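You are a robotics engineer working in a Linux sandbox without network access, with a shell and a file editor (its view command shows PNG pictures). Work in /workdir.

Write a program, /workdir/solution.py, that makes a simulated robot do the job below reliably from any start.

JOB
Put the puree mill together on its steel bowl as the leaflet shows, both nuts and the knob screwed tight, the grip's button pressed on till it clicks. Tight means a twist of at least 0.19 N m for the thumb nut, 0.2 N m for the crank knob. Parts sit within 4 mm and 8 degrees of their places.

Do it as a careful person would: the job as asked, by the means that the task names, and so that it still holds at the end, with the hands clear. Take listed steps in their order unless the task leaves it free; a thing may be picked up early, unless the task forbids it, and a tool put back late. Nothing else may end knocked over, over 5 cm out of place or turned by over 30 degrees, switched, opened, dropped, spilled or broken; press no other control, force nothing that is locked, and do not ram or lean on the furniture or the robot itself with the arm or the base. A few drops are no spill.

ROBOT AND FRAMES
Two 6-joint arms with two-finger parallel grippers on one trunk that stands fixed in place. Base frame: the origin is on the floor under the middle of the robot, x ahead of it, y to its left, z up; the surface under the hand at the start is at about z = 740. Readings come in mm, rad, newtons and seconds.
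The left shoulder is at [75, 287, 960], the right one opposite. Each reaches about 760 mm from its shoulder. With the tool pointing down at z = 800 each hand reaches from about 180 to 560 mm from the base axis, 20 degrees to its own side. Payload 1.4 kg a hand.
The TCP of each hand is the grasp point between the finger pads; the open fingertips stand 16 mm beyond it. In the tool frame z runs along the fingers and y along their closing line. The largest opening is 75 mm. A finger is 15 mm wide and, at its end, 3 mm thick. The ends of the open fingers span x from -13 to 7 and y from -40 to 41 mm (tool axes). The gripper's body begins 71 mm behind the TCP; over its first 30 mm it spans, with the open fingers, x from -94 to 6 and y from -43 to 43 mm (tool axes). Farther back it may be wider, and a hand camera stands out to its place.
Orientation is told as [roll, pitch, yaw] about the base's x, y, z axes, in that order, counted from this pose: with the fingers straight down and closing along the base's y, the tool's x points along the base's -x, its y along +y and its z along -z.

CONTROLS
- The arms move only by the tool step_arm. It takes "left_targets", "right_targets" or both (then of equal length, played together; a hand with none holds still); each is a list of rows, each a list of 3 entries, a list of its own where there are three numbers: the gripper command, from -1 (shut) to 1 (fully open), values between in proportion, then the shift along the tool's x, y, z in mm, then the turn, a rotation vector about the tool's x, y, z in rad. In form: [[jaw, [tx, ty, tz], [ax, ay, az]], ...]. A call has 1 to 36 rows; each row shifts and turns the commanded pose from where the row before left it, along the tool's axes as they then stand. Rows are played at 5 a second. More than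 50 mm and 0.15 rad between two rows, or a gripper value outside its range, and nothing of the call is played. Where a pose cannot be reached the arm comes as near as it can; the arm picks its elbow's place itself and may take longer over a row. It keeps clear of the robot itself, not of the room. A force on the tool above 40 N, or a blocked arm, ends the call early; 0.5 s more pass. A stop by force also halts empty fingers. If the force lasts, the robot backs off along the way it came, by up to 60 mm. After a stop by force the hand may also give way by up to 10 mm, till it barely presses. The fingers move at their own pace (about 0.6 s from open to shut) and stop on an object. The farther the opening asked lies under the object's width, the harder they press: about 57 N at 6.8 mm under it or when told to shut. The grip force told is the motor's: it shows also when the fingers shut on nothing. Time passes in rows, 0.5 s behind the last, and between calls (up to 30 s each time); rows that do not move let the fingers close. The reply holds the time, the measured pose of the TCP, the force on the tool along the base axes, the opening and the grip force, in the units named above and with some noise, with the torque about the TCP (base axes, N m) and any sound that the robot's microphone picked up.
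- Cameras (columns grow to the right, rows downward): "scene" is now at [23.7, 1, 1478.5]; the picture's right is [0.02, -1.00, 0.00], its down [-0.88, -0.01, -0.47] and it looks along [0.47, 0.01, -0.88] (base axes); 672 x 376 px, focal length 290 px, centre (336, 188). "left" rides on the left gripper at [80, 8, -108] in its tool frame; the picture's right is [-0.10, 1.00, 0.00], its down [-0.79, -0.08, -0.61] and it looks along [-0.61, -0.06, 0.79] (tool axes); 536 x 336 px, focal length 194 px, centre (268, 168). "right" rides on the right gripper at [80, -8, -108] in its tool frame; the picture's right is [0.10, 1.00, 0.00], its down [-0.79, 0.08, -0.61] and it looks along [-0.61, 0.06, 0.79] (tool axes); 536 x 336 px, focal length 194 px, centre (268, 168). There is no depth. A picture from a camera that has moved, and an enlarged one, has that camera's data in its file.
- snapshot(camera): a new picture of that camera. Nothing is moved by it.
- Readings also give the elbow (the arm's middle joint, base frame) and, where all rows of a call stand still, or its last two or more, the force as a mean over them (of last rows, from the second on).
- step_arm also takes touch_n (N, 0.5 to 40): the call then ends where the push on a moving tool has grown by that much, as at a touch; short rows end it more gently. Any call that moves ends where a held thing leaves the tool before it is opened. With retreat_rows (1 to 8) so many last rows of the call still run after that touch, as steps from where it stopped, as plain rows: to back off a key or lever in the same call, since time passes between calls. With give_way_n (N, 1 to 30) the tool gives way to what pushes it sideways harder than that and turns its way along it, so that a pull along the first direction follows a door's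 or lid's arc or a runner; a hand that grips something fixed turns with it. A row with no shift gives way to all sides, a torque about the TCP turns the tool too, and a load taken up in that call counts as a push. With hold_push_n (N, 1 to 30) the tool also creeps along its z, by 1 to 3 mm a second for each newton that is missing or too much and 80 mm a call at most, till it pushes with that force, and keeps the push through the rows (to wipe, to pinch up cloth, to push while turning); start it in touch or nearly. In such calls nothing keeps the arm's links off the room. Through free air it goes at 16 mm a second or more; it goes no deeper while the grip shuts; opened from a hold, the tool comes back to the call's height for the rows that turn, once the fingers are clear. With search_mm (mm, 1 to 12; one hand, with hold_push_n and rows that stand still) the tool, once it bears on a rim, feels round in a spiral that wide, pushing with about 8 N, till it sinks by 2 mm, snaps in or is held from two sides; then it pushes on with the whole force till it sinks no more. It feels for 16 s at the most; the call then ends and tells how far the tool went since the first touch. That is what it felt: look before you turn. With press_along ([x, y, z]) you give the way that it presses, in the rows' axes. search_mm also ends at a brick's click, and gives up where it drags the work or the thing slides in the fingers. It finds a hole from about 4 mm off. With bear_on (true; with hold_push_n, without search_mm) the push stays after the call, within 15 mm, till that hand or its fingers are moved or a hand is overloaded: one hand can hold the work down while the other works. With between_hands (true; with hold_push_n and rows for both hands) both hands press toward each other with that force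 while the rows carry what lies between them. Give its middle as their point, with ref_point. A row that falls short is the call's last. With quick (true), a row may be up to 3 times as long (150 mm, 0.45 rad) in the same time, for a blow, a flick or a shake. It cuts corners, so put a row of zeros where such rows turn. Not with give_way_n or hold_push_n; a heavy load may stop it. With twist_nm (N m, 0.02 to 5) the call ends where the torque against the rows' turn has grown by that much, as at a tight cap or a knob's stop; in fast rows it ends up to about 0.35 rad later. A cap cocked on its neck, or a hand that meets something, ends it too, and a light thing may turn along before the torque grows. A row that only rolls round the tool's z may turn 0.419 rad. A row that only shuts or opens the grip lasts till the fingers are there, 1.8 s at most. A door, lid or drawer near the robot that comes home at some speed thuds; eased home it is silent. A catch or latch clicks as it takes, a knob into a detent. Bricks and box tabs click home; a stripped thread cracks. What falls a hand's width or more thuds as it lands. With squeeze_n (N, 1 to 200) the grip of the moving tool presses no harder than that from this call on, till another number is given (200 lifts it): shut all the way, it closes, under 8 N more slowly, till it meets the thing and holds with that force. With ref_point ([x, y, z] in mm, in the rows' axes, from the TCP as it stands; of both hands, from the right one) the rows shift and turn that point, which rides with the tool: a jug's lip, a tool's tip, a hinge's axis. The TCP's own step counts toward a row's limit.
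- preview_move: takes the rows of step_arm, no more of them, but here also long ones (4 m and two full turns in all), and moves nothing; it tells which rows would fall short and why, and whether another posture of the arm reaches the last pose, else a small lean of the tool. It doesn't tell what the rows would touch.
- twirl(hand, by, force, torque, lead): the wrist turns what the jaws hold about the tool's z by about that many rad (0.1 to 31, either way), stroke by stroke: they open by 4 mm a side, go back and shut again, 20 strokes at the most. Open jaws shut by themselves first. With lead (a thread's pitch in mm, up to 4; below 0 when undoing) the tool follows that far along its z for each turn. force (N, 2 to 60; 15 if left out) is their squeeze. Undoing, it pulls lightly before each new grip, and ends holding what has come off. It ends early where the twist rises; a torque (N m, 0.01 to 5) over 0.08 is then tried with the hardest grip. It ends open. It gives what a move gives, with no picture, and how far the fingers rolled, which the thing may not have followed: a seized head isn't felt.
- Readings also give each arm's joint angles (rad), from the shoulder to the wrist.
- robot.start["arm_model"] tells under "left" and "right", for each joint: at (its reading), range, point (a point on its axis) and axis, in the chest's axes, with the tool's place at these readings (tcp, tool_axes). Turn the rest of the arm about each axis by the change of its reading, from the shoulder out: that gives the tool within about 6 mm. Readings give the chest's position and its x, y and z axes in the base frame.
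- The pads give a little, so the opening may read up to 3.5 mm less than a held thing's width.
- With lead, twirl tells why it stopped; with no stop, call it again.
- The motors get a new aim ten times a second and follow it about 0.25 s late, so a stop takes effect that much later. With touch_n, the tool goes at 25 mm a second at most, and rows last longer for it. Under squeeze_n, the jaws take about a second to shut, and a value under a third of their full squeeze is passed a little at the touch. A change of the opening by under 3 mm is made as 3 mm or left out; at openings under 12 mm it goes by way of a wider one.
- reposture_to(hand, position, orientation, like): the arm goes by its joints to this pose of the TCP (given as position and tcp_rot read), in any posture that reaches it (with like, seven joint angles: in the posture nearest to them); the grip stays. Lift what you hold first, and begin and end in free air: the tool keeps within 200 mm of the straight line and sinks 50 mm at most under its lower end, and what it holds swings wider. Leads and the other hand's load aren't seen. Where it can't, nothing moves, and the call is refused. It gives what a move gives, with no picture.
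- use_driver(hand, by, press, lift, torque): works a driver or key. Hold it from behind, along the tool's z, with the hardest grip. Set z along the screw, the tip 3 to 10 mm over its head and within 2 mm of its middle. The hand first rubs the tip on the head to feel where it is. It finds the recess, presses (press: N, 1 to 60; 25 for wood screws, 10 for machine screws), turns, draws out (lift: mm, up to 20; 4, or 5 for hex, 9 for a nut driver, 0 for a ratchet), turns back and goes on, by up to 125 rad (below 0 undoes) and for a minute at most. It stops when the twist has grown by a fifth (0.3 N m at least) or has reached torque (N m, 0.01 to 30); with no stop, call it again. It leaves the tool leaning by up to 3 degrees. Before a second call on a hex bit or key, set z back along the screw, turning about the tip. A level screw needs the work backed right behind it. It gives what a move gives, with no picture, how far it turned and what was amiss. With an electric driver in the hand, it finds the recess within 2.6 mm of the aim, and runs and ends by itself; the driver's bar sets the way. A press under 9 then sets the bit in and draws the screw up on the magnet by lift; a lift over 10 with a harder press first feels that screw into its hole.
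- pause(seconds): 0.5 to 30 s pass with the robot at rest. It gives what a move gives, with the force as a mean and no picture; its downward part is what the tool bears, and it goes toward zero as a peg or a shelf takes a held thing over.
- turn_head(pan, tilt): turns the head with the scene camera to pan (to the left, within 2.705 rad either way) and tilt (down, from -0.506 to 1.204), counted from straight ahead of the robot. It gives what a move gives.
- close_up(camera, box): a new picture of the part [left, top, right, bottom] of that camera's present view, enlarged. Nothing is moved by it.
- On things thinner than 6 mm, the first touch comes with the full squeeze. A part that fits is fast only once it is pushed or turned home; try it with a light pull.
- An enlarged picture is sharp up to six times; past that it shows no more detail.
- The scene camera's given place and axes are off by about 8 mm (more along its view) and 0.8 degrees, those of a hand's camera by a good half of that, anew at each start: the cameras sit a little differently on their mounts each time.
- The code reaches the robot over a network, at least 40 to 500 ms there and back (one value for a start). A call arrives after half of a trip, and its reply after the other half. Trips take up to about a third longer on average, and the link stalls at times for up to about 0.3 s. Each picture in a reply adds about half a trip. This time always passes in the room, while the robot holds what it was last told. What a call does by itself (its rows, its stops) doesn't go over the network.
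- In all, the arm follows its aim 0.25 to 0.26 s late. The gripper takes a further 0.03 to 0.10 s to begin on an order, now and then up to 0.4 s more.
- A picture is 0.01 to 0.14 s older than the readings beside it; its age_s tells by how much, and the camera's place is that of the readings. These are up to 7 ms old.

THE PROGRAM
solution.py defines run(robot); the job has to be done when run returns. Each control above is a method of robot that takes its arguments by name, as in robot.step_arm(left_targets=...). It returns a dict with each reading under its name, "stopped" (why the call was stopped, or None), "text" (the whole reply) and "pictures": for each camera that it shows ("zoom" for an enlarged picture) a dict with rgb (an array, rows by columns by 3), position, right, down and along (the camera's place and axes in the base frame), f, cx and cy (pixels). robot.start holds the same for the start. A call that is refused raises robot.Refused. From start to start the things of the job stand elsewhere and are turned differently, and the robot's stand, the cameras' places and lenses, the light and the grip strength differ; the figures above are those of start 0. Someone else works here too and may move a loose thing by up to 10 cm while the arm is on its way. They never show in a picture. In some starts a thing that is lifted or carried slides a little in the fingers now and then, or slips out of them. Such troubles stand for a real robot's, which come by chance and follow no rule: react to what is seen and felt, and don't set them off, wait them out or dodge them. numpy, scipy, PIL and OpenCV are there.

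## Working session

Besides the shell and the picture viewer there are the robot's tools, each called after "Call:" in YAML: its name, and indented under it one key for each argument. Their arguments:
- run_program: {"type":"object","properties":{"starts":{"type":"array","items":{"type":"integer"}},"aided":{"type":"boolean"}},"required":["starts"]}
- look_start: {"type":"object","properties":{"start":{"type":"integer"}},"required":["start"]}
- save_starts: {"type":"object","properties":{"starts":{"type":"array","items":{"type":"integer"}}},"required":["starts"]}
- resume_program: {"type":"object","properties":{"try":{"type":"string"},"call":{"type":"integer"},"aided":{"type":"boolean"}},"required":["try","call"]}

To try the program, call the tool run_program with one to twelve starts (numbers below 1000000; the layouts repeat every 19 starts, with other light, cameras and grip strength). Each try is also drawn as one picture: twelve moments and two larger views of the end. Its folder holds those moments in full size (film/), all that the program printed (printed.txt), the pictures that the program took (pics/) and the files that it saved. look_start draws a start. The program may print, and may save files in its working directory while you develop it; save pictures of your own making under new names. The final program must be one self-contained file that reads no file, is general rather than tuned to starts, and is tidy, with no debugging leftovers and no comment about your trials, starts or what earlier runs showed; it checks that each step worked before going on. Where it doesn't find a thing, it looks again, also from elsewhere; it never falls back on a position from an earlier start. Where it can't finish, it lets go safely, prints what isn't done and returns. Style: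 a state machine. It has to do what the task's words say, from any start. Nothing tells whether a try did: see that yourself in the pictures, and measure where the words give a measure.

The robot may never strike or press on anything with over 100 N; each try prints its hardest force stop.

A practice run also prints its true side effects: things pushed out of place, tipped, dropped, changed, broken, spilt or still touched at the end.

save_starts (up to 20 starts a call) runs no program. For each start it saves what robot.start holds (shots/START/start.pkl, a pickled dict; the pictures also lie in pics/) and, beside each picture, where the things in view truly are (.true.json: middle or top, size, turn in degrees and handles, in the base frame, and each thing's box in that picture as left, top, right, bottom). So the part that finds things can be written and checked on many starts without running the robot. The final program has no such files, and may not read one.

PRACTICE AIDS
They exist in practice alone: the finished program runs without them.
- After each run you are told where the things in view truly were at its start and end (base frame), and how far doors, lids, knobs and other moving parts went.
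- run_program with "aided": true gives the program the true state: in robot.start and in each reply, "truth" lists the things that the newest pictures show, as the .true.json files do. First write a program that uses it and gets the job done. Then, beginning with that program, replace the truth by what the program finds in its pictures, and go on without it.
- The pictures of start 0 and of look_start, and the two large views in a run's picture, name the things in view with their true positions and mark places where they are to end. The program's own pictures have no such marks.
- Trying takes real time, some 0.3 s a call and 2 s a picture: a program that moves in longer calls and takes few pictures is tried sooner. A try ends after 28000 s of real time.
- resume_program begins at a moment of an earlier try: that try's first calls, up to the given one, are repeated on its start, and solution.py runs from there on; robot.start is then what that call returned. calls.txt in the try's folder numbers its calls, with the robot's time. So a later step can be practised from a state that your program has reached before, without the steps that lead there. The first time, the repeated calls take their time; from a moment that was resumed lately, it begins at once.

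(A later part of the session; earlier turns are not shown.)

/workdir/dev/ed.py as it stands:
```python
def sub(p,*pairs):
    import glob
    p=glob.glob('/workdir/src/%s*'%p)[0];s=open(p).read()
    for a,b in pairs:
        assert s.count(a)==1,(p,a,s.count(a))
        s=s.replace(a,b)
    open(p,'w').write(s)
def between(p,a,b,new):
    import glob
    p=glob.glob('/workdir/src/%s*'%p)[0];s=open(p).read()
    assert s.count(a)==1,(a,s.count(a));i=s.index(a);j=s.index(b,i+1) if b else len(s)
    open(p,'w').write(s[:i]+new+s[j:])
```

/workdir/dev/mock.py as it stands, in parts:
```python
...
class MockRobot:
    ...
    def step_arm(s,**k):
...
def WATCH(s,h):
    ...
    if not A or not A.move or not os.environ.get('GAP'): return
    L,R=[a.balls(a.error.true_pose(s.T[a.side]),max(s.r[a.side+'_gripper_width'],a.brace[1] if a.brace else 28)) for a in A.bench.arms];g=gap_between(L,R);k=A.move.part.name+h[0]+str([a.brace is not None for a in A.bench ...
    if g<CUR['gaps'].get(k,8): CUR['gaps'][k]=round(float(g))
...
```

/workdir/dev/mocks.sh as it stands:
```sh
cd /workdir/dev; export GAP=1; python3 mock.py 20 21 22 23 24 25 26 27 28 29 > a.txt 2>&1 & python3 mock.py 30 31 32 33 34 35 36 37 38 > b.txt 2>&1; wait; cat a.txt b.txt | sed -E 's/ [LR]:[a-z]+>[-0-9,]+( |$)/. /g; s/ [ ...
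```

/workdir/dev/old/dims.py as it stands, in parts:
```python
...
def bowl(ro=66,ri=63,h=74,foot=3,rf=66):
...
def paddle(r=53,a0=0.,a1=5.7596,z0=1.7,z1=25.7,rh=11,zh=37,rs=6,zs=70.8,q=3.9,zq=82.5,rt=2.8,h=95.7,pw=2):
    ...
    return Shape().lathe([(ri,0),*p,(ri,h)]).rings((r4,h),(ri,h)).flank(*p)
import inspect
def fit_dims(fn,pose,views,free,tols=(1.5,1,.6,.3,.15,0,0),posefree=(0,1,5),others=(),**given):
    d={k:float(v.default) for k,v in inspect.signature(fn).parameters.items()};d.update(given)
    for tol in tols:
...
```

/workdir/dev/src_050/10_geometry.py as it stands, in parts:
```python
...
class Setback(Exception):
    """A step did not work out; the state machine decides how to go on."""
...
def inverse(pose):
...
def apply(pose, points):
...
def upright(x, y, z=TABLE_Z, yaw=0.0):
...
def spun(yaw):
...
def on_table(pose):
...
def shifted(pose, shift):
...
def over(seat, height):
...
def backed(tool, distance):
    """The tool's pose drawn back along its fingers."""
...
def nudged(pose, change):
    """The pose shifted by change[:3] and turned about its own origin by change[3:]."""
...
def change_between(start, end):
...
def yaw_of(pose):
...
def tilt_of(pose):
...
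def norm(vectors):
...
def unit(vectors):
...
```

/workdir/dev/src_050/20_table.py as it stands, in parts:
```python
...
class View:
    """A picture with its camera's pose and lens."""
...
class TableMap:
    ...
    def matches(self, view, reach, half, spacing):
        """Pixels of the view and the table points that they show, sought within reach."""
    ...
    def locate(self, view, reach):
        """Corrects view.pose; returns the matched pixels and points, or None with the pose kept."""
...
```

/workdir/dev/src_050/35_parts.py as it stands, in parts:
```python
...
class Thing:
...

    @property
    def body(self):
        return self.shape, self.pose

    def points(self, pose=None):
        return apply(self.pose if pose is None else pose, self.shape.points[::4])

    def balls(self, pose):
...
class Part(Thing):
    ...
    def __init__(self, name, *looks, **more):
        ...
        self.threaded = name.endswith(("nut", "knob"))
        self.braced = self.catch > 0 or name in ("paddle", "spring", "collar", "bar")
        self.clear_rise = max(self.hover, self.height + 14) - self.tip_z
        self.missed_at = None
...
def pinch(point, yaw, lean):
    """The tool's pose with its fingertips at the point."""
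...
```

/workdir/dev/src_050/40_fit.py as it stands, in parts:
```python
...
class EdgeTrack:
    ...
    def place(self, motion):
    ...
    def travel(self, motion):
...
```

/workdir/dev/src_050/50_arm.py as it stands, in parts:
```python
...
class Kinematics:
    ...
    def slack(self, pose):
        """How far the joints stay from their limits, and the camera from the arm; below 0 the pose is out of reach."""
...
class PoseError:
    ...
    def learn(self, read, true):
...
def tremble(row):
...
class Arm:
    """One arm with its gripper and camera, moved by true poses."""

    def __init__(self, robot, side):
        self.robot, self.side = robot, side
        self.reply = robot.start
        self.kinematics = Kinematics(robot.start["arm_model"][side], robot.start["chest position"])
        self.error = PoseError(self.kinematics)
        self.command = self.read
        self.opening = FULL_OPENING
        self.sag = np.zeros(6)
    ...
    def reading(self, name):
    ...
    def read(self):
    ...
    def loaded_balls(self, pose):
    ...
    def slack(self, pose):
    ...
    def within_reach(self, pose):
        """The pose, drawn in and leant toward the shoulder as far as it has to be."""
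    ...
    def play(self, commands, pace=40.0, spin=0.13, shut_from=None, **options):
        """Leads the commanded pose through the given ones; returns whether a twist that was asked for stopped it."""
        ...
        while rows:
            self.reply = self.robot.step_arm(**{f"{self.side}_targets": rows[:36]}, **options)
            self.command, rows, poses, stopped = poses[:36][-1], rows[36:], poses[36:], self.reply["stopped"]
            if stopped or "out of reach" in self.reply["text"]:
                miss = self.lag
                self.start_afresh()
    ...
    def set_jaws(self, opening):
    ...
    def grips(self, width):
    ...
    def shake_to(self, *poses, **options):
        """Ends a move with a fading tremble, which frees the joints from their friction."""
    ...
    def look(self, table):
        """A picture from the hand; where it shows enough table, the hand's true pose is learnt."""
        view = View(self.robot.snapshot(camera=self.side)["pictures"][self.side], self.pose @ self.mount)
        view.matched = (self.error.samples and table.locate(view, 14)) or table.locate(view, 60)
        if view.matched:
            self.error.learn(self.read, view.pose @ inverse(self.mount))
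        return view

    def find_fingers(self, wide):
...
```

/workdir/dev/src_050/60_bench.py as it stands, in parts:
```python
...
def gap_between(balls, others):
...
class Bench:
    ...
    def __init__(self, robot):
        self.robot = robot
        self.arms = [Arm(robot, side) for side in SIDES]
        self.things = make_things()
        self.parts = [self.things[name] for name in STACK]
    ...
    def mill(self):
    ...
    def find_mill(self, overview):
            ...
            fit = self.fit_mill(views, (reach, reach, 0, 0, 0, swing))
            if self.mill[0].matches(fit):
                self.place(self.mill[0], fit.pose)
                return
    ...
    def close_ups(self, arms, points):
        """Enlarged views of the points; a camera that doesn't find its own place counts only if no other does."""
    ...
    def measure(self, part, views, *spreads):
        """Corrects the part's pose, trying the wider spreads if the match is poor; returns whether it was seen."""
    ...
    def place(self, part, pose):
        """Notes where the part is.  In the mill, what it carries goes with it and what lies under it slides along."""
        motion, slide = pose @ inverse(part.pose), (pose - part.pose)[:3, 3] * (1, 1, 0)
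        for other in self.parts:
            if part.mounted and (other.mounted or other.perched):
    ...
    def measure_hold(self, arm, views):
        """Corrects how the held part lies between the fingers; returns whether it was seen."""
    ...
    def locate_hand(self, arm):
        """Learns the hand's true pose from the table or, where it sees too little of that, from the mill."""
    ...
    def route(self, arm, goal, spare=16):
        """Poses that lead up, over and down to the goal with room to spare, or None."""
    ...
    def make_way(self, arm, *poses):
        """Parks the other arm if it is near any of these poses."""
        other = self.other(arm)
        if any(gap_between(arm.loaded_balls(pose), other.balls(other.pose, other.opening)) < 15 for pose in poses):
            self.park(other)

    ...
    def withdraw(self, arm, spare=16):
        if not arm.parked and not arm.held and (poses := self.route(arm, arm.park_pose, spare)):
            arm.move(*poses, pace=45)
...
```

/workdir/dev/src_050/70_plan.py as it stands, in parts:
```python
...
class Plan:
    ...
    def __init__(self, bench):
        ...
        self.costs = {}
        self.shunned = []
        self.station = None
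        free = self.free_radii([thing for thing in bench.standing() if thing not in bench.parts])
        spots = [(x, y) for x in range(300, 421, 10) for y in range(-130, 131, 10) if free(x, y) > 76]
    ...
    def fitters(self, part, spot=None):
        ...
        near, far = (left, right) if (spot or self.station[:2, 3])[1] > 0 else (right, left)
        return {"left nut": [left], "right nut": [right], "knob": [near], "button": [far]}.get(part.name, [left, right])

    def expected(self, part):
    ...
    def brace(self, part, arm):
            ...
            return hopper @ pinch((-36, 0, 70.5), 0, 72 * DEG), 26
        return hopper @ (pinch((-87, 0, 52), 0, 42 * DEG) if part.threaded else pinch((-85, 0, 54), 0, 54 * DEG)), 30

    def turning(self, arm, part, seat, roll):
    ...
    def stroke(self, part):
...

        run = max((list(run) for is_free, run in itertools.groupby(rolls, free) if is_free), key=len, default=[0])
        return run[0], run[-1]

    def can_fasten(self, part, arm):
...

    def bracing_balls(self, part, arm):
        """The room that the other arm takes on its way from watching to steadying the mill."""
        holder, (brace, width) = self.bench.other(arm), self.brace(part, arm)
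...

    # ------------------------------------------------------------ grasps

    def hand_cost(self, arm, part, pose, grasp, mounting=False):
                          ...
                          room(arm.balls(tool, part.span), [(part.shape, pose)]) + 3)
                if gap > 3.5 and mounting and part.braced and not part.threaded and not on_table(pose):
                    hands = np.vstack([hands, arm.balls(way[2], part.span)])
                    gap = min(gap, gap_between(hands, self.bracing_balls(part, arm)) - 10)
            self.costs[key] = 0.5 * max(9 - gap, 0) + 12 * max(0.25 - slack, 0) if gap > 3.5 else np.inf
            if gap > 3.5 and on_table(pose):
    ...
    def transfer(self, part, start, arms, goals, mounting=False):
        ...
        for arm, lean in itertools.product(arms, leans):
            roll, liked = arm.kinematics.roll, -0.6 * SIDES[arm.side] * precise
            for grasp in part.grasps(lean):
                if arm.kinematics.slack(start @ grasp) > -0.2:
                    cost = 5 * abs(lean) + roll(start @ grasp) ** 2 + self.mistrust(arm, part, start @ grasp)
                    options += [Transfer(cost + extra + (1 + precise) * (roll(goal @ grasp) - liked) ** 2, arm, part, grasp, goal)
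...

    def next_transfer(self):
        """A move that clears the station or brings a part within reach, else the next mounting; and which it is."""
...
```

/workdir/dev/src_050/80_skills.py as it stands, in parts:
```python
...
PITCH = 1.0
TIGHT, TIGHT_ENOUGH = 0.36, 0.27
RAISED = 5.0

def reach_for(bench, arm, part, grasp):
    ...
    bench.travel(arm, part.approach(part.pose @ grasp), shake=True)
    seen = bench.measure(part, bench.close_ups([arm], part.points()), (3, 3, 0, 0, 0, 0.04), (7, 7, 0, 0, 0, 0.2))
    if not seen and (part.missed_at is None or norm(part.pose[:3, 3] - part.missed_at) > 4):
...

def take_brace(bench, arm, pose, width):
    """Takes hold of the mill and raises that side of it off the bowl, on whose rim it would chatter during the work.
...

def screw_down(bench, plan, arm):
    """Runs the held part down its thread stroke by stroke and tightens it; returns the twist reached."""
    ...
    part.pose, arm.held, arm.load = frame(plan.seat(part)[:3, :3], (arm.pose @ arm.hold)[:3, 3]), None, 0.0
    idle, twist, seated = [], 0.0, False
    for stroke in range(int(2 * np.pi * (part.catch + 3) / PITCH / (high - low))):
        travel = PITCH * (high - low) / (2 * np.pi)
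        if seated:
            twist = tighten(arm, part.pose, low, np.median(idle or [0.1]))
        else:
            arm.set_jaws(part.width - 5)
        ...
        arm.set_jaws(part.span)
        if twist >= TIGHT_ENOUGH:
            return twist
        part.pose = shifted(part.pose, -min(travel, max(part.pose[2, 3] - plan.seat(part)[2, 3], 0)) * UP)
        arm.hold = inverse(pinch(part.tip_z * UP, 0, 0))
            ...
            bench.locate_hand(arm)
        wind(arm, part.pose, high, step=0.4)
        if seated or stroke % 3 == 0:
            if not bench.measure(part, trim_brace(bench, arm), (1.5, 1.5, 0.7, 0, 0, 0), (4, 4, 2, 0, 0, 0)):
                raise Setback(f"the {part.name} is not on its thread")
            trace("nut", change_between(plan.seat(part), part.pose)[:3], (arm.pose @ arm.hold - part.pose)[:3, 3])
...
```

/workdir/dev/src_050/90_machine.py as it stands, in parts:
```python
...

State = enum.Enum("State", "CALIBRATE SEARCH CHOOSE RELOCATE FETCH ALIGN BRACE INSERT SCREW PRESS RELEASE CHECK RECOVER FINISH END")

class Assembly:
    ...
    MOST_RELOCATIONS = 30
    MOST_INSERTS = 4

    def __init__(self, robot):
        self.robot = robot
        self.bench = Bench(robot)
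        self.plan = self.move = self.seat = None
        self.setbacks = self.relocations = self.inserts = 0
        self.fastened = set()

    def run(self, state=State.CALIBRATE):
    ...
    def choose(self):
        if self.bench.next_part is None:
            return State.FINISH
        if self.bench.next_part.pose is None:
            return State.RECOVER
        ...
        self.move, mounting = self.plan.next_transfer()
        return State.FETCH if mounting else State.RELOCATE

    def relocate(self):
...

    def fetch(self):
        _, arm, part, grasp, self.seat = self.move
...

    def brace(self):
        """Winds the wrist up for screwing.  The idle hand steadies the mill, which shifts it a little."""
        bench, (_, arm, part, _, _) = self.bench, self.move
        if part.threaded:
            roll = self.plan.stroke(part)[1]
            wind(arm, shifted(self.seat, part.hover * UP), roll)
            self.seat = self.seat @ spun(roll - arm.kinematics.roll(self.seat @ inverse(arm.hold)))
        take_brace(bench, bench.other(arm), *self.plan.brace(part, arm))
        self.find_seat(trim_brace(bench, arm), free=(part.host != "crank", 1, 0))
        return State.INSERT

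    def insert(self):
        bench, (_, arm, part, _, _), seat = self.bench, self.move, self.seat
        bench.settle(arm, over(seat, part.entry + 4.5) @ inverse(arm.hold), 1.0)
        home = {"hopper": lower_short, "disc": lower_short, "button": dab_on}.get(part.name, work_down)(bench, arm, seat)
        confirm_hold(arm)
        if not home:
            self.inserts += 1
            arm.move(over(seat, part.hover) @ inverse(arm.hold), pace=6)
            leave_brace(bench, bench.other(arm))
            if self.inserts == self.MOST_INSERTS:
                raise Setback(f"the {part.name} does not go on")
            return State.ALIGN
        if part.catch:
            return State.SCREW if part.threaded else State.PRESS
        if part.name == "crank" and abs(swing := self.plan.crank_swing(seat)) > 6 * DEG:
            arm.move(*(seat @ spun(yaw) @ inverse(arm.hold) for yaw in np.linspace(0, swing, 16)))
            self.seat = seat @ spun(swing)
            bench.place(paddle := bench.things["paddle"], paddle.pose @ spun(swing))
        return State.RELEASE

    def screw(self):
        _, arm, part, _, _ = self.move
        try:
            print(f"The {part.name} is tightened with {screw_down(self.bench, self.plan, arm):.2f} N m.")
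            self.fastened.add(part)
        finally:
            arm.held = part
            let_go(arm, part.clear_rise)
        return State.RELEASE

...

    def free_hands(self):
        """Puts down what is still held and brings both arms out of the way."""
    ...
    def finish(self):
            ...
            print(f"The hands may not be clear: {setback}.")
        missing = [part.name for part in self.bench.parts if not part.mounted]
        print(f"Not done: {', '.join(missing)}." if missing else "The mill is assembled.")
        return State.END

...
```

```bash
cd /workdir/dev; cat > e2.py <<'E'
from ed import *
sub('35',('''        self.braced = self.catch > 0 or name in ("paddle", "spring", "collar", "bar")
''','''        self.braced = self.host not in (None, "bowl")
'''))
sub('50',('''    """One arm with its gripper and camera, moved by true poses."""

    def __init__(self, robot, side):
        self.robot, self.side = robot, side
        self.reply = robot.start
''','''    """One arm with its gripper and camera, moved by true poses.

    reply holds the robot's last readings, for both arms.  held is the part in the fingers and hold its pose in the
    tool's frame; brace is the width of the grip by which the hand steadies the mill, if it does.
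    """

    def __init__(self, robot, side, reply):
        self.robot, self.side, self.reply = robot, side, reply
'''),
('''            self.reply = self.robot.step_arm(**{f"{self.side}_targets": rows[:36]}, **options)
''','''            reply = self.robot.step_arm(**{f"{self.side}_targets": rows[:36]}, **options)
            self.reply.clear()
            self.reply.update(reply)
'''),
('''        view = View(self.robot.snapshot(camera=self.side)["pictures"][self.side], self.pose @ self.mount)
        view.matched = (self.error.samples and table.locate(view, 14)) or table.locate(view, 60)
        if view.matched:
            self.error.learn(self.read, view.pose @ inverse(self.mount))
        return view
''','''        if (key := f"{self.side}_view") not in self.reply:
            view = self.reply[key] = View(self.robot.snapshot(camera=self.side)["pictures"][self.side], self.pose @ self.mount)
            view.matched = (self.error.samples and table.locate(view, 14)) or table.locate(view, 60)
            if view.matched:
                self.error.learn(self.read, view.pose @ inverse(self.mount))
        return self.reply[key]
'''))
sub('60',('''        self.arms = [Arm(robot, side) for side in SIDES]
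''','''        reply = dict(robot.start)
        self.arms = [Arm(robot, side, reply) for side in SIDES]
'''),
('''    @property
    def next_part(self):''','''    @property
    def braced(self):
        return any(arm.brace for arm in self.arms)

    @property
    def next_part(self):'''),
('''            if self.mill[0].matches(fit):
                self.place(self.mill[0], fit.pose)''','''            if self.mill[0].matches(fit):
                self.place(self.mill[0], fit.pose)'''),
('''        """Notes where the part is.  In the mill, what it carries goes with it and what lies under it slides along."""
        motion, slide = pose @ inverse(part.pose), (pose - part.pose)[:3, 3] * (1, 1, 0)
''','''        """Notes where the part is.  In the mill, what it carries goes with it, and the hopper drags its bowl along."""
        motion, slide = pose @ inverse(part.pose), (pose - part.pose)[:3, 3] * (1, 1, 0) * (part.host == "bowl")
'''),
('''        """Parks the other arm if it is near any of these poses."""
        other = self.other(arm)
        if any(gap_between(arm.loaded_balls(pose), other.balls(other.pose, other.opening)) < 15 for pose in poses):
''','''        """Parks the other arm if it is idle and near any of these poses."""
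        other = self.other(arm)
        if not other.brace and any(gap_between(arm.loaded_balls(pose), other.loaded_balls(other.pose)) < 15 for pose in poses):
'''),
('''        if not arm.parked and not arm.held and (poses''','''        if not (arm.parked or arm.held or arm.brace) and (poses'''))
sub('70',('''        return {"left nut": [left], "right nut": [right], "knob": [near], "button": [far]}.get(part.name, [left, right])
''','''        chosen = {"left nut": left, "right nut": right, "crank": far, "knob": near, "grip": far, "button": far}
        return [chosen[part.name]] if part.name in chosen else [left, right]
'''),
('''        return hopper @ (pinch((-87, 0, 52), 0, 42 * DEG) if part.threaded else pinch((-85, 0, 54), 0, 54 * DEG)), 30
''','''        return hopper @ pinch((-85, 0, 54), 0, 54 * DEG), 30

    def bracing_balls(self, part, arm, drawn_back=0):
        pose, width = self.brace(part, arm)
        return self.bench.other(arm).balls(backed(pose, drawn_back), width)

    def lead_in(self, part, arm):
        """From where the part comes to hover over its place: the bar's end has to slide in between the other hand's fingers."""
        return 40 * (part.name == "bar") * SIDES[arm.side] * self.expected(self.bench.things["hopper"])[:3, 0]
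'''),
('''                if gap > 3.5 and mounting and part.braced and not part.threaded and not on_table(pose):
                    hands = np.vstack([hands, arm.balls(way[2], part.span)])
                    gap = min(gap, gap_between(hands, self.bracing_balls(part, arm)) - 10)
''','''            if gap > 3.5 and mounting and part.braced:
                hands = np.vstack([hands, arm.balls(way[2], part.span), arm.balls(shifted(way[2], 70 * UP), part.span)[:-8]])
                gap = min(gap, gap_between(hands, self.bracing_balls(part, arm)) - 10 - 10 * doubt)
                for one, back in itertools.product(self.bench.arms, (0, 35, 70)) if doubt else ():
                    gap = min(gap, gap_between(part.balls(pose), self.bracing_balls(part, one, back)) - 12)
'''),
('''            roll, liked = arm.kinematics.roll, -0.6 * SIDES[arm.side] * precise
''','''            roll, liked, swap = arm.kinematics.roll, -0.6 * SIDES[arm.side] * precise, 1.5 * bool(arm.brace)
'''),
('''cost = 5 * abs(lean) + roll(start''','''cost = swap + 5 * abs(lean) + roll(start'''),
('''        self.shunned = []
''','''        self.shunned = []
        self.detoured = set()
'''))
between('70','''    def bracing_balls(self, part, arm):
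''','''    # ------------------------------------------------------------ grasps''','')
between('70','    def next_transfer(self):',None,'''    def preparation(self):
        """A move that clears the station, or brings a part to where it can be fetched with ease; or None."""
        loose = [part for part in self.bench.parts if not part.mounted and part.pose is not None]
        blockers = [part for part in loose if not self.bench.mill and self.blocks(part, self.station[:2, 3])]
        stranded = (part for part in loose if part not in blockers and not self.mounting(part, part.pose))
        for part in itertools.chain(blockers, stranded):
            if move := self.relocation(part):
                return move
        if blockers:
            raise Setback(f"the {blockers[0].name} is in the way")
        for part in loose if loose[0].braced else loose[:1]:
            move = self.mounting(part, part.pose)
            if move and move.cost > self.AWKWARD and not part.perched and part not in self.detoured:
                self.detoured.add(part)
                detour = self.relocation(part, self.AWKWARD - 2)
                if detour and detour.cost < move.cost - 2:
                    return detour
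        return None

    def next_transfer(self):
        """A preparation, as long as no hand steadies the mill, else the next mounting; and whether it is the latter."""
        self.costs.clear()
        if not self.bench.braced and (move := self.preparation()):
            return move, False
        part = self.bench.next_part
        if move := self.mounting(part, part.pose):
            return move, True
        raise Setback(f"the {part.name} cannot be reached")


''')
sub('80',('''TIGHT, TIGHT_ENOUGH = 0.36, 0.27
''','''TIGHT, TIGHT_ENOUGH = 0.31, 0.25
'''),
('''    seen = bench.measure(part, bench.close_ups([arm], part.points()), (3, 3, 0, 0, 0, 0.04)''','''    if part.perched and bench.braced:
        trim_brace(bench, arm)
    seen = bench.measure(part, bench.close_ups([arm], part.points()), (3, 3, 0, 0, 0, 0.04)'''))
between('80','def take_brace(','def screw_down(','''def resting(hopper):
    """The hopper's pose when it lies flat on the bowl."""
    return upright(*hopper.pose[:2, 3], TABLE_Z + hopper.place[2], yaw_of(hopper.pose))


def raised(hopper, holder):
    """The hopper's pose when the holder's side of it is off the bowl."""
    inward = unit((hopper.pose - holder.pose)[:3, 3] * (1, 1, 0))
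    return nudged(resting(hopper), RAISED * np.r_[0.55 * UP, np.cross(UP, inward) / 146])


def take_brace(bench, arm, pose, width):
    """Takes hold of the mill and raises that side of it off the bowl, on whose rim it would chatter during the work.

    The fingers shut while the hand is already rising, and a push inward makes up for the arm's drawing back.
    """
    hopper, inward = bench.things["hopper"], unit(pose[:3, 2] * (1, 1, 0))
    rise = 21 * UP + (3 + 5 * np.cos(arm.kinematics.roll(pose))) * inward
    arm.opening = width + 20
    bench.make_way(arm, pose)
    bench.travel(arm, gate_of(arm, pose))
    arm.shake_to(backed(pose, 40))
    bench.locate_hand(arm)
    arm.brace = width
    for _ in range(3):
        bench.settle(arm, shifted(pose, -5 * UP), 1.5)
        arm.opening = width + 12
        arm.play([shifted(arm.command, rise)], pace=norm(rise) / 2.9, shut_from=1)
        if arm.grips(width):
            bench.place(hopper, raised(hopper, arm))
            return
        arm.set_jaws(width + 20)
    raise Setback(f"the {arm.side} hand has no hold on the mill")


def gate_of(arm, brace):
    """The pose from which the hand goes straight in to steady the mill."""
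    return backed(brace, next((way for way in (70, 55) if arm.slack(backed(brace, way)) > 0.1), 40))


def trim_brace(bench, arm):
    """Follows the mill with the working hand's camera and keeps its held side a little raised; returns the views."""
    holder, hopper = bench.other(arm), bench.things["hopper"]
    rim = np.array([(66, 0, 0), (-66, 0, 0), (0, 66, 0), (0, -66, 0)]) * SIDES[holder.side]
    for tries_left in (3, 2, 1, 0):
        views = bench.close_ups([arm], hopper.points())
        if not bench.measure(hopper, views, (2.5, 2.5, 2, 0.015, 0.015, 0.015), (6, 6, 4, 0.03, 0.03, 0.04)):
            raise Setback("the hopper is not seen where it was")
        held_side, *other_sides = apply(hopper.pose, rim)[:, 2] - resting(hopper)[2, 3]
        trace("raised", round(held_side, 1), np.array(other_sides))
        if abs(held_side - RAISED) < 2.5 and max(other_sides) < RAISED + 1 or not tries_left:
            break
        change = change_between(holder.pose, raised(hopper, holder) @ inverse(hopper.pose) @ holder.pose)
        holder.play([shifted(nudged(holder.command, change), (2 - row / 4) * tremble(row)) for row in range(9)])
    if not holder.grips(holder.brace) or not RAISED - 4.5 < held_side < RAISED + 7:
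        raise Setback("the mill does not follow the hand that holds it")
    return views


def leave_brace(bench, arm):
    if arm.brace:
        width, arm.brace = arm.brace, None
        arm.set_jaws(width + 20)
        if not bench.braced:
            bench.place(hopper := bench.things["hopper"], resting(hopper))
        arm.move(arm.within_reach(gate_of(arm, arm.pose)), pace=12)


def tighten(arm, pose, last_roll, idle):
    """Turns on in small steps with the hardest grip; returns the greatest lasting twist beyond that of idle turning."""
    arm.set_jaws(0)
    roll, twists, lasting = arm.kinematics.roll(arm.pose), [0.2, 0.2], 0.0
    while lasting < TIGHT and roll > last_roll:
        roll -= 0.1 if len(twists) > 2 and twists[-1] > 0.1 else 0.25
        wind(arm, pose, max(roll, last_roll))
        twists.append(arm.reading("wrist_torque")[2] - idle)
        lasting = max(lasting, np.mean(twists[-3:]))
        trace("tighten", round(roll, 2), arm.reading("wrist_torque")[2], round(idle, 2), change_between(arm.command, arm.read))
    return lasting


''')
sub('80',('''    idle, twist, seated = [], 0.0, False
''','''    idle, twists, seated = [], [0.0], False
'''),
('''            twist = tighten(arm, part.pose, low, np.median(idle or [0.1]))
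''','''            twists.append(tighten(arm, part.pose, low, np.median(idle or [0.1])))
'''),
('''        if twist >= TIGHT_ENOUGH:
            return twist
''',''),
('''        wind(arm, part.pose, high, step=0.4)
''','''        wind(arm, part.pose, high, step=0.4)
        if twists[-1] >= TIGHT or min(twists[-2:]) >= TIGHT_ENOUGH:
            return twists[-1]
'''))
sub('90',('''"CALIBRATE SEARCH CHOOSE RELOCATE FETCH ALIGN BRACE INSERT SCREW PRESS RELEASE CHECK RECOVER FINISH END")''',
'''"CALIBRATE SEARCH CHOOSE RELOCATE BRACE FETCH ALIGN INSERT SCREW PRESS RELEASE CHECK "
                           "LAND RECOVER FINISH END")'''),
('''    MOST_INSERTS = 4
''','''    MOST_INSERTS = 4
    MOST_LANDINGS = 3
'''),
('''        self.plan = self.move = self.seat = None
        self.setbacks = self.relocations = self.inserts = 0
        self.fastened = set()
''','''        self.plan = self.move = None
        self.spin = 0.0
        self.setbacks = self.relocations = self.inserts = self.landings = 0
        self.fastened = set()
        self.landed = False

    @property
    def seat(self):
        """Where the part at hand is to go, turned as it suits the hand."""
        return self.plan.seat(self.move.part) @ spun(self.spin)
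'''),
('''            return State.FINISH
        if self.bench.next_part.pose is None:''','''            return State.LAND if self.bench.braced else State.BRACE
        if self.bench.next_part.pose is None:'''),
('''        return State.FETCH if mounting else State.RELOCATE
''','''        if not mounting:
            return State.RELOCATE
        self.spin, self.inserts = yaw_of(self.move.goal) - yaw_of(self.plan.seat(self.move.part)), 0
        return State.BRACE if self.move.part.braced else State.FETCH
'''))
between('90','    def fetch(self):','    def free_hands(self):','''    def brace(self):
        """The hand that is not to work steadies the mill.  If that was the other's job, it takes over before that lets go."""
        bench, (_, arm, part, _, _) = self.bench, self.move
        holder, (pose, width) = bench.other(arm), self.plan.brace(part, arm)
        if holder.brace != width or not holder.grips(width):
            leave_brace(bench, holder)
            take_brace(bench, holder, *self.plan.brace(part, arm))
        leave_brace(bench, arm)
        return State.FETCH if bench.next_part else State.LAND

    def fetch(self):
        _, arm, part, grasp, _ = self.move
        self.reach()
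        close_on(arm, part, grasp)
        offset = (part.pose - self.seat)[:3, 3]
        if part.catch and norm(offset[:2]) < 4 and abs(offset[2]) < part.catch + 2:
            return State.SCREW if part.threaded else State.PRESS
        lift(arm, max(part.hover - offset[2], 10) if part.perched else LIFT)
        if part.host is not None:
            return State.ALIGN
        set_down(self.bench, arm, self.seat)
        return State.CHECK

    def post_watch(self, watcher, *visits):
        """Brings an idle hand to where it sees the work from the side; returns whether there is such a place.

        It keeps clear of the other hand, also where that visits the given poses.
        """
        arm = self.bench.other(watcher)
        for pose in self.plan.watch_poses(watcher, [arm.within_reach(pose) for pose in (arm.pose, *visits)]):
            if norm(change_between(watcher.pose, pose) * (1, 1, 1, 200, 200, 200)) < 20:
                return True
            if way := self.bench.route(watcher, pose):
                watcher.move(*way, pace=45)
                watcher.set_jaws(FULL_OPENING)
                return True
        return False

    def attend(self, *visits):
        """Has the other hand watch the work, unless it steadies the mill; returns whether it does either."""
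        _, arm, part, grasp, goal = self.move
        way_down = [shifted(goal @ grasp, rise * UP) for rise in (0, part.hover, part.hover + 35)]
        return self.bench.braced or self.post_watch(self.bench.other(arm), *visits, *way_down)

    def reach(self):
        _, arm, part, grasp, _ = self.move
        self.plan.shunned.append((arm, part, part.pose @ grasp))
        across = part.pose[1, 3] * SIDES[arm.side] < -90 and not self.bench.braced
        if across or not self.attend(*(shifted(part.pose @ grasp, rise * UP) for rise in (0, 80, 160))):
            self.bench.park(self.bench.other(arm))
        reach_for(self.bench, arm, part, grasp)

    def two_views(self, points):
        if not self.attend():
            raise Setback("the idle hand has no place to watch from")
        return self.bench.close_ups([self.move.arm] if self.move.part.name == "knob" else self.bench.arms, points)

    def align(self):
        """Holds the part over its place, with the wrist wound up if it is to be screwed on, and measures both."""
        bench, (_, arm, part, _, _) = self.bench, self.move
        hover = shifted(over(self.seat, part.hover), self.plan.lead_in(part, arm))
        if self.inserts or part.perched and norm((arm.pose @ arm.hold - self.seat)[:2, 3]) < 10:
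            arm.shake_to(hover @ inverse(arm.hold), pace=8)
        else:
            bench.travel(arm, hover @ inverse(arm.hold), shake=True)
        if part.threaded:
            roll = self.plan.stroke(part)[1]
            wind(arm, hover, roll)
            self.spin += roll - arm.kinematics.roll(hover @ inverse(arm.hold))
        confirm_hold(arm)
        if part.braced:
            trim_brace(bench, arm)
        views = self.two_views(np.vstack([part.points(arm.pose @ arm.hold), part.points(over(self.seat, part.entry - 15))]))
        if not bench.measure_hold(arm, views) or tilt_of(arm.pose @ arm.hold) > 15 * DEG:
            raise Setback(f"the {part.name} does not lie well in the fingers")
        spreads = [(2, 2, 0, 0, 0, 0.02), (7, 7, 0, 0, 0, 0.2)] + [(2, 2, 0, 0, 0, 1.6)] * (part.host == "paddle")
        if not bench.measure(bench.things[part.host], views, *np.multiply(spreads, (part.host != "crank", 1, 1, 1, 1, 1))):
            raise Setback(f"the {part.host} is not seen where it was")
        return State.INSERT

    def insert(self):
        bench, (_, arm, part, _, _), seat = self.bench, self.move, self.seat
        hover = over(seat, part.hover) @ inverse(arm.hold)
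        if (lead_in := self.plan.lead_in(part, arm)).any():
            bench.settle(arm, shifted(hover, 0.4 * lead_in), 1.5)
            arm.move(hover, pace=6)
        bench.settle(arm, over(seat, part.entry + 4.5) @ inverse(arm.hold), 1.0)
        home = {"hopper": lower_short, "disc": lower_short, "button": dab_on}.get(part.name, work_down)(bench, arm, seat)
        confirm_hold(arm)
        if not home:
            self.inserts += 1
            arm.move(hover, pace=6)
            if self.inserts == self.MOST_INSERTS:
                arm.move(shifted(hover, lead_in), pace=8)
                raise Setback(f"the {part.name} does not go on")
            return State.ALIGN
        if part.catch:
            return State.SCREW if part.threaded else State.PRESS
        if part.name == "crank" and abs(swing := self.plan.crank_swing(seat)) > 6 * DEG:
            arm.move(*(seat @ spun(yaw) @ inverse(arm.hold) for yaw in np.linspace(0, swing, 16)))
            bench.place(paddle := bench.things["paddle"], paddle.pose @ spun(swing))
        return State.RELEASE

    def screw(self):
        _, arm, part, _, _ = self.move
        try:
            print(f"The {part.name} is tightened with {screw_down(self.bench, self.plan, arm):.2f} N m.")
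            self.fastened.add(part)
        finally:
            arm.held = part
            let_go(arm, part.clear_rise)
        return State.CHECK

    def press(self):
        _, arm, part, _, _ = self.move
        if press_on(arm, self.seat):
            print(f"The {part.name} clicked.")
            self.fastened.add(part)
        return State.RELEASE

    def release(self):
        _, arm, part, _, _ = self.move
        let_go(arm, part.clear_rise)
        return State.CHECK

    def check(self):
        """Looks whether the part that was let go sits in its place."""
        bench, (_, arm, part, _, _) = self.bench, self.move
        part.pose = self.plan.seat(part)
        if part.braced:
            trim_brace(bench, arm)
        seat, views = self.plan.seat(part), self.two_views(part.points())
        free = np.array([1, 1, 1, 1, 1, 1] if part.host else [1, 1, 0, 0, 0, 0])
        if not bench.measure(part, views, free * (2.5, 2.5, 2.5, 0.015, 0.015, 0.04), free * (6, 6, 6, 0.05, 0.05, 0.08)):
            part.pose = None
            raise Setback(f"the {part.name} is not on the mill")
        offset, tilt = change_between(seat, part.pose), tilt_of(inverse(seat) @ part.pose)
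        trace("check", part.name, offset[:3], round(tilt / DEG, 1), round(offset[5] / DEG, 1))
        leeway = {"bowl": 2.5, "spring": 1.8}.get(part.name, 1.0)
        if max(norm(offset[:2]) / 6, abs(offset[2]) / 3, tilt / (6 * DEG)) > leeway:
            self.fastened.discard(part)
            raise Setback(f"the {part.name} is not home")
        if part.name == "crank" and abs(self.plan.crank_swing(part.pose)) > 10 * DEG:
            raise Setback("the crank has swung away from the bar")
        if part.catch and part not in self.fastened:
            raise Setback(f"the {part.name} is not fast")
        part.pose = nudged(seat, offset * ((0.6, 0.6, 0.3, 0, 0, 1) if part.braced else (1, 1, 0.3, 0, 0, 1)))
        part.mounted = True
        print(f"The {part.name} is in place.")
        return State.CHOOSE

    def land(self):
        """Lets the finished mill down and looks whether it sits flat in its bowl."""
        bench, (bowl, hopper) = self.bench, self.bench.parts[:2]
        self.landings += 1
        if self.landings > self.MOST_LANDINGS:
            return State.FINISH
        for arm in bench.arms:
            leave_brace(bench, arm)
        for arm in (self.move.arm, bench.other(self.move.arm)):
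            self.post_watch(arm)
        views = bench.close_ups(bench.arms, np.vstack([bowl.points(), hopper.points()]))
        if not (bench.measure(hopper, views, (2.5, 2.5, 2, 0.015, 0.015, 0.02), (9, 9, 5, 0.05, 0.05, 0.1))
                and bench.measure(bowl, views, (2, 2, 0, 0, 0, 0))):
            raise Setback("the mill is not seen where it was")
        if tilt_of(hopper.pose) > 3 * DEG or abs((hopper.pose - resting(hopper))[2, 3]) > 3:
            raise Setback("the hopper does not sit flat in the bowl")
        self.landed = True
        return State.FINISH

''')
sub('90',('''        missing = [part.name for part in self.bench.parts if not part.mounted]
        print(f"Not done: {', '.join(missing)}." if missing else "The mill is assembled.")
''','''        missing = [part.name for part in self.bench.parts if not part.mounted] or ["seating the finished mill in its bowl"]
        print("The mill is assembled." if self.landed else f"Not done: {', '.join(missing)}.")
'''))
E
python3 e2.py && sed -i 's/a.brace\[1\] if a.brace else 28/a.brace or 28/' mock.py && GAP=1 python3 mock.py 32 25
```

```text
32 cpu58 t1111 [340.  10.] L:bar>410,330 R:rnut>380,-330 R:paddle>470,-375 R:spring>395,-240 L:lnut>395,270 L:knob>455,270(c9 l46 r0.2,0.1) L:knob(c12 l0 r0.1,1.2) {'paddler1': 4, 'springr1': 6, 'collarr1': 6, 'knobl1': -3}
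25 cpu69 t1151 [340. -30.] L:lnut>440,300 L:crank>395,390 R:knob>395,-285(c8 l24 r-0.0,-0.0) R:grip>320,45 L:grip>440,240 L:button>350,345 R:paddle>365,-375 R:knob(c11 l0 r-0.0,-1.2) {'discr1': 5, 'paddler1': 3, 'springl1': 7, 'knobr1': -3, 'gripr1': 1}
```

```bash
cd /workdir/dev; python3 - <<'E'
from ed import *
sub('70',('''            roll, liked, swap = arm.kinematics.roll, -0.6 * SIDES[arm.side] * precise, 1.5 * bool(arm.brace)
''','''            roll, swap = arm.kinematics.roll, 1.5 * bool(arm.brace)
            liked = np.mean(self.stroke(part)) if precise and part.threaded else -0.6 * SIDES[arm.side] * precise
'''),
('''        run = max((list(run) for is_free, run in itertools.groupby(rolls, free) if is_free), key=len, default=[0])
        return run[0], run[-1]
''','''        if (key := (part.name, *seat.ravel())) not in self.costs:
            run = max((list(run) for is_free, run in itertools.groupby(rolls, free) if is_free), key=len, default=[0])
            self.costs[key] = run[0], run[-1]
        return self.costs[key]
'''))
import re
p='/workdir/src/70_plan.py';s=open(p).read().replace('self.costs','self.known');open(p,'w').write(s)
s=open('mock.py').read()
s=s.replace("k=A.move.part.name+h[0]+str([a.brace is not None for a in A.bench.arms].count(True))","""import inspect
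    if g>=6: return
    k=A.move.part.name[:4]+'.'+h[0]+'.'+'/'.join([f.function for f in inspect.stack()[3:] if f.function not in('move','shake_to','run','<module>','set_jaws')][::-1][:2])""")
open('mock.py','w').write(s)
E
GAP=1 python3 mock.py 32 & GAP=1 python3 mock.py 25; wait
```

```text
32 cpu60 t1106 [340.  10.] L:bar>410,330 R:rnut>380,-330 R:paddle>470,-375 R:spring>395,-240 L:lnut>395,270 L:knob>455,270 {'padd.r.insert/wd': 4, 'padd.r.release/let_go': 5, 'knob.l.insert/wd': -2, 'knob.l.screw/screw_down': -3, 'knob.l.screw/let_go': -2}
25 cpu65 t1150 [340. -30.] L:lnut>440,300 L:crank>395,390 R:knob>395,-285 R:grip>320,45 L:grip>440,240 L:button>350,345 R:paddle>365,-375 {'disc.r.insert/settle': 5, 'disc.r.release/let_go': 6, 'padd.r.insert/settle': 4, 'padd.r.insert/wd': 3, 'padd.r.release/let_go': 5, 'knob.r.insert/settle': 5, 'knob.r.insert/wd': 4, 'knob.r.screw/screw_down': -3, 'knob.r.screw/let_go': -3, 'grip.r.brace/take_brace': 1}
```

```bash
cd /workdir/dev; timeout 570 sh mocks.sh
```

```text
(no output)
```

```bash
cd /workdir/dev; sleep 45; cat a.txt b.txt | sed -E 's/ [LR]:[a-z]+>[-0-9,]+( |$)/. /g; s/ [LR]:[a-z]+>[-0-9,]+( |$)/. /g; s/ cpu[0-9]+//' | tr -d "'" | sed -E 's/[a-z]+\.[lr]\.[a-z_/]+: [2-9],? ?//g'; ps aux | grep mock.py | head -3
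```

```text
20 t1073 [320. -50.]. L:grip>380,300. R:rnut>365,-330.. {coll.r.fetch/reach: -1, knob.r.screw/screw_down: -4, knob.r.screw/let_go: -4, grip.r.brace/take_brace: 0}
21 t1122 [330.  10.]. L:collar>410,315.. L:knob>395,375(c10 l46 r0.6,-0.2).. {knob.l.insert/wd: -2, knob.l.screw/screw_down: -4, knob.l.screw/let_go: -2}
22 t1136 [340. -30.]. L:grip>395,300. L:crank>365,390. L:button>395,255. {coll.r.fetch/reach: -2, knob.r.screw/screw_down: -3, knob.r.screw/let_go: -3, }
23 t1272 [340. -30.]. R:collar>440,-285. L:lnut>395,285. R:crank>350,-15. R:grip>305,45. R:button>305,45. {coll.r.fetch/reach: -2, knob.r.screw/screw_down: -3, knob.r.screw/let_go: -3, grip.r.brace/take_brace: 1}
24 t1023 [330.  40.]. L:knob>410,300.. {knob.l.insert/wd: -1, knob.l.screw/screw_down: -4, knob.l.screw/let_go: -1}
25 t1150 [340. -30.]. L:crank>395,390. R:grip>320,45. L:button>350,345. {knob.r.screw/screw_down: -3, knob.r.screw/let_go: -3, grip.r.brace/take_brace: 1}
26 t1104 [330.  30.]. R:spring>410,-345. R:rnut>380,-255.. L:bar(c7 l12 r1.6,-1.2) {knob.l.insert/wd: -2, knob.l.screw/screw_down: -4, knob.l.screw/let_go: -2}
30 t1071 [330.  20.]. L:knob>380,375. L:lnut>410,420.. {knob.l.insert/wd: -2, knob.l.screw/screw_down: -3, knob.l.screw/let_go: -2}
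31 t1132 [330.  20.]. L:bar>275,435. R:paddle>380,-405. R:rnut>380,-255. {knob.l.insert/wd: -2, knob.l.screw/screw_down: -3, knob.l.screw/let_go: -2}
32 t1106 [340.  10.]. R:rnut>380,-330. R:spring>395,-240.. {knob.l.insert/wd: -2, knob.l.screw/screw_down: -3, knob.l.screw/let_go: -2}
33 t1047 [340.  20.]. L:collar>350,345. L:knob>320,300. {knob.l.insert/wd: -2, knob.l.screw/screw_down: -3, knob.l.screw/let_go: -2}
34 t1148 [350. -80.]. L:bar>410,390. L:button>395,300. R:grip>320,-45. {knob.r.screw/screw_down: -4, knob.r.screw/let_go: -4, grip.r.brace/take_brace: 0}
35 t1075 [340.  30.]. R:button>440,-285. R:rnut>335,-315.. {coll.l.fetch/reach: -1, knob.l.insert/wd: -2, knob.l.screw/screw_down: -3, knob.l.screw/let_go: -2}
36 t1100 [330.  10.]. L:bar>425,525.. L:knob>395,300(c12 l-12 r1.9,-2.1) {knob.l.insert/wd: -2, knob.l.screw/screw_down: -4, knob.l.screw/let_go: -2}
37 t1093 [350. -30.]. R:disc>395,-405. L:knob>320,-45.. {knob.r.screw/screw_down: -2, knob.r.screw/let_go: -2, }
agent     3338  0.0  0.0   4320  2640 ?        S    20:56   0:00 grep mock.py
```

```bash
cd /workdir/dev; (python3 mock.py 27 28 & python3 mock.py 29 38; wait) | cut -c1-330; cat ../solution.py; rm -rf ../runs/0[0-3]* ../runs/04[0-7]*; du -sh ../runs
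```

```text
29 cpu50 t1172 [320. -10.] L:bar>335,375 L:lnut>395,315(c14 l46 r-1.4,0.5) R:crank>500,15 R:grip>305,30 L:grip>365,270 R:button>305,30 L:button>440,315 R:spring>395,-300 
27 cpu69 t1242 [350. -80.] L:bar>410,330 L:lnut>395,270 R:knob>410,-300 R:rnut>365,-270 R:crank>365,-90 L:crank>395,450 R:grip>305,30 L:grip>440,270 R:button>305,30 L:button>335,270 L:collar>410,390 
38 cpu61 t1056 [320.  30.] R:spring>395,-300 R:rnut>440,-315 R:knob>290,45 L:knob>365,300 L:bar>500,330 
28 cpu59 t1149 [350. -70.] R:rnut>395,-315 R:knob>470,-315 R:spring>350,-270(c9 l46 r0.8,0.7) L:crank>395,330 L:grip>410,285 R:button>320,45 L:button>455,315 L:lnut>455,255 
import sys; sys.path.insert(0,'/workdir/dev')
from harness import *
run=harness(most=9)
2.7G	../runs
```

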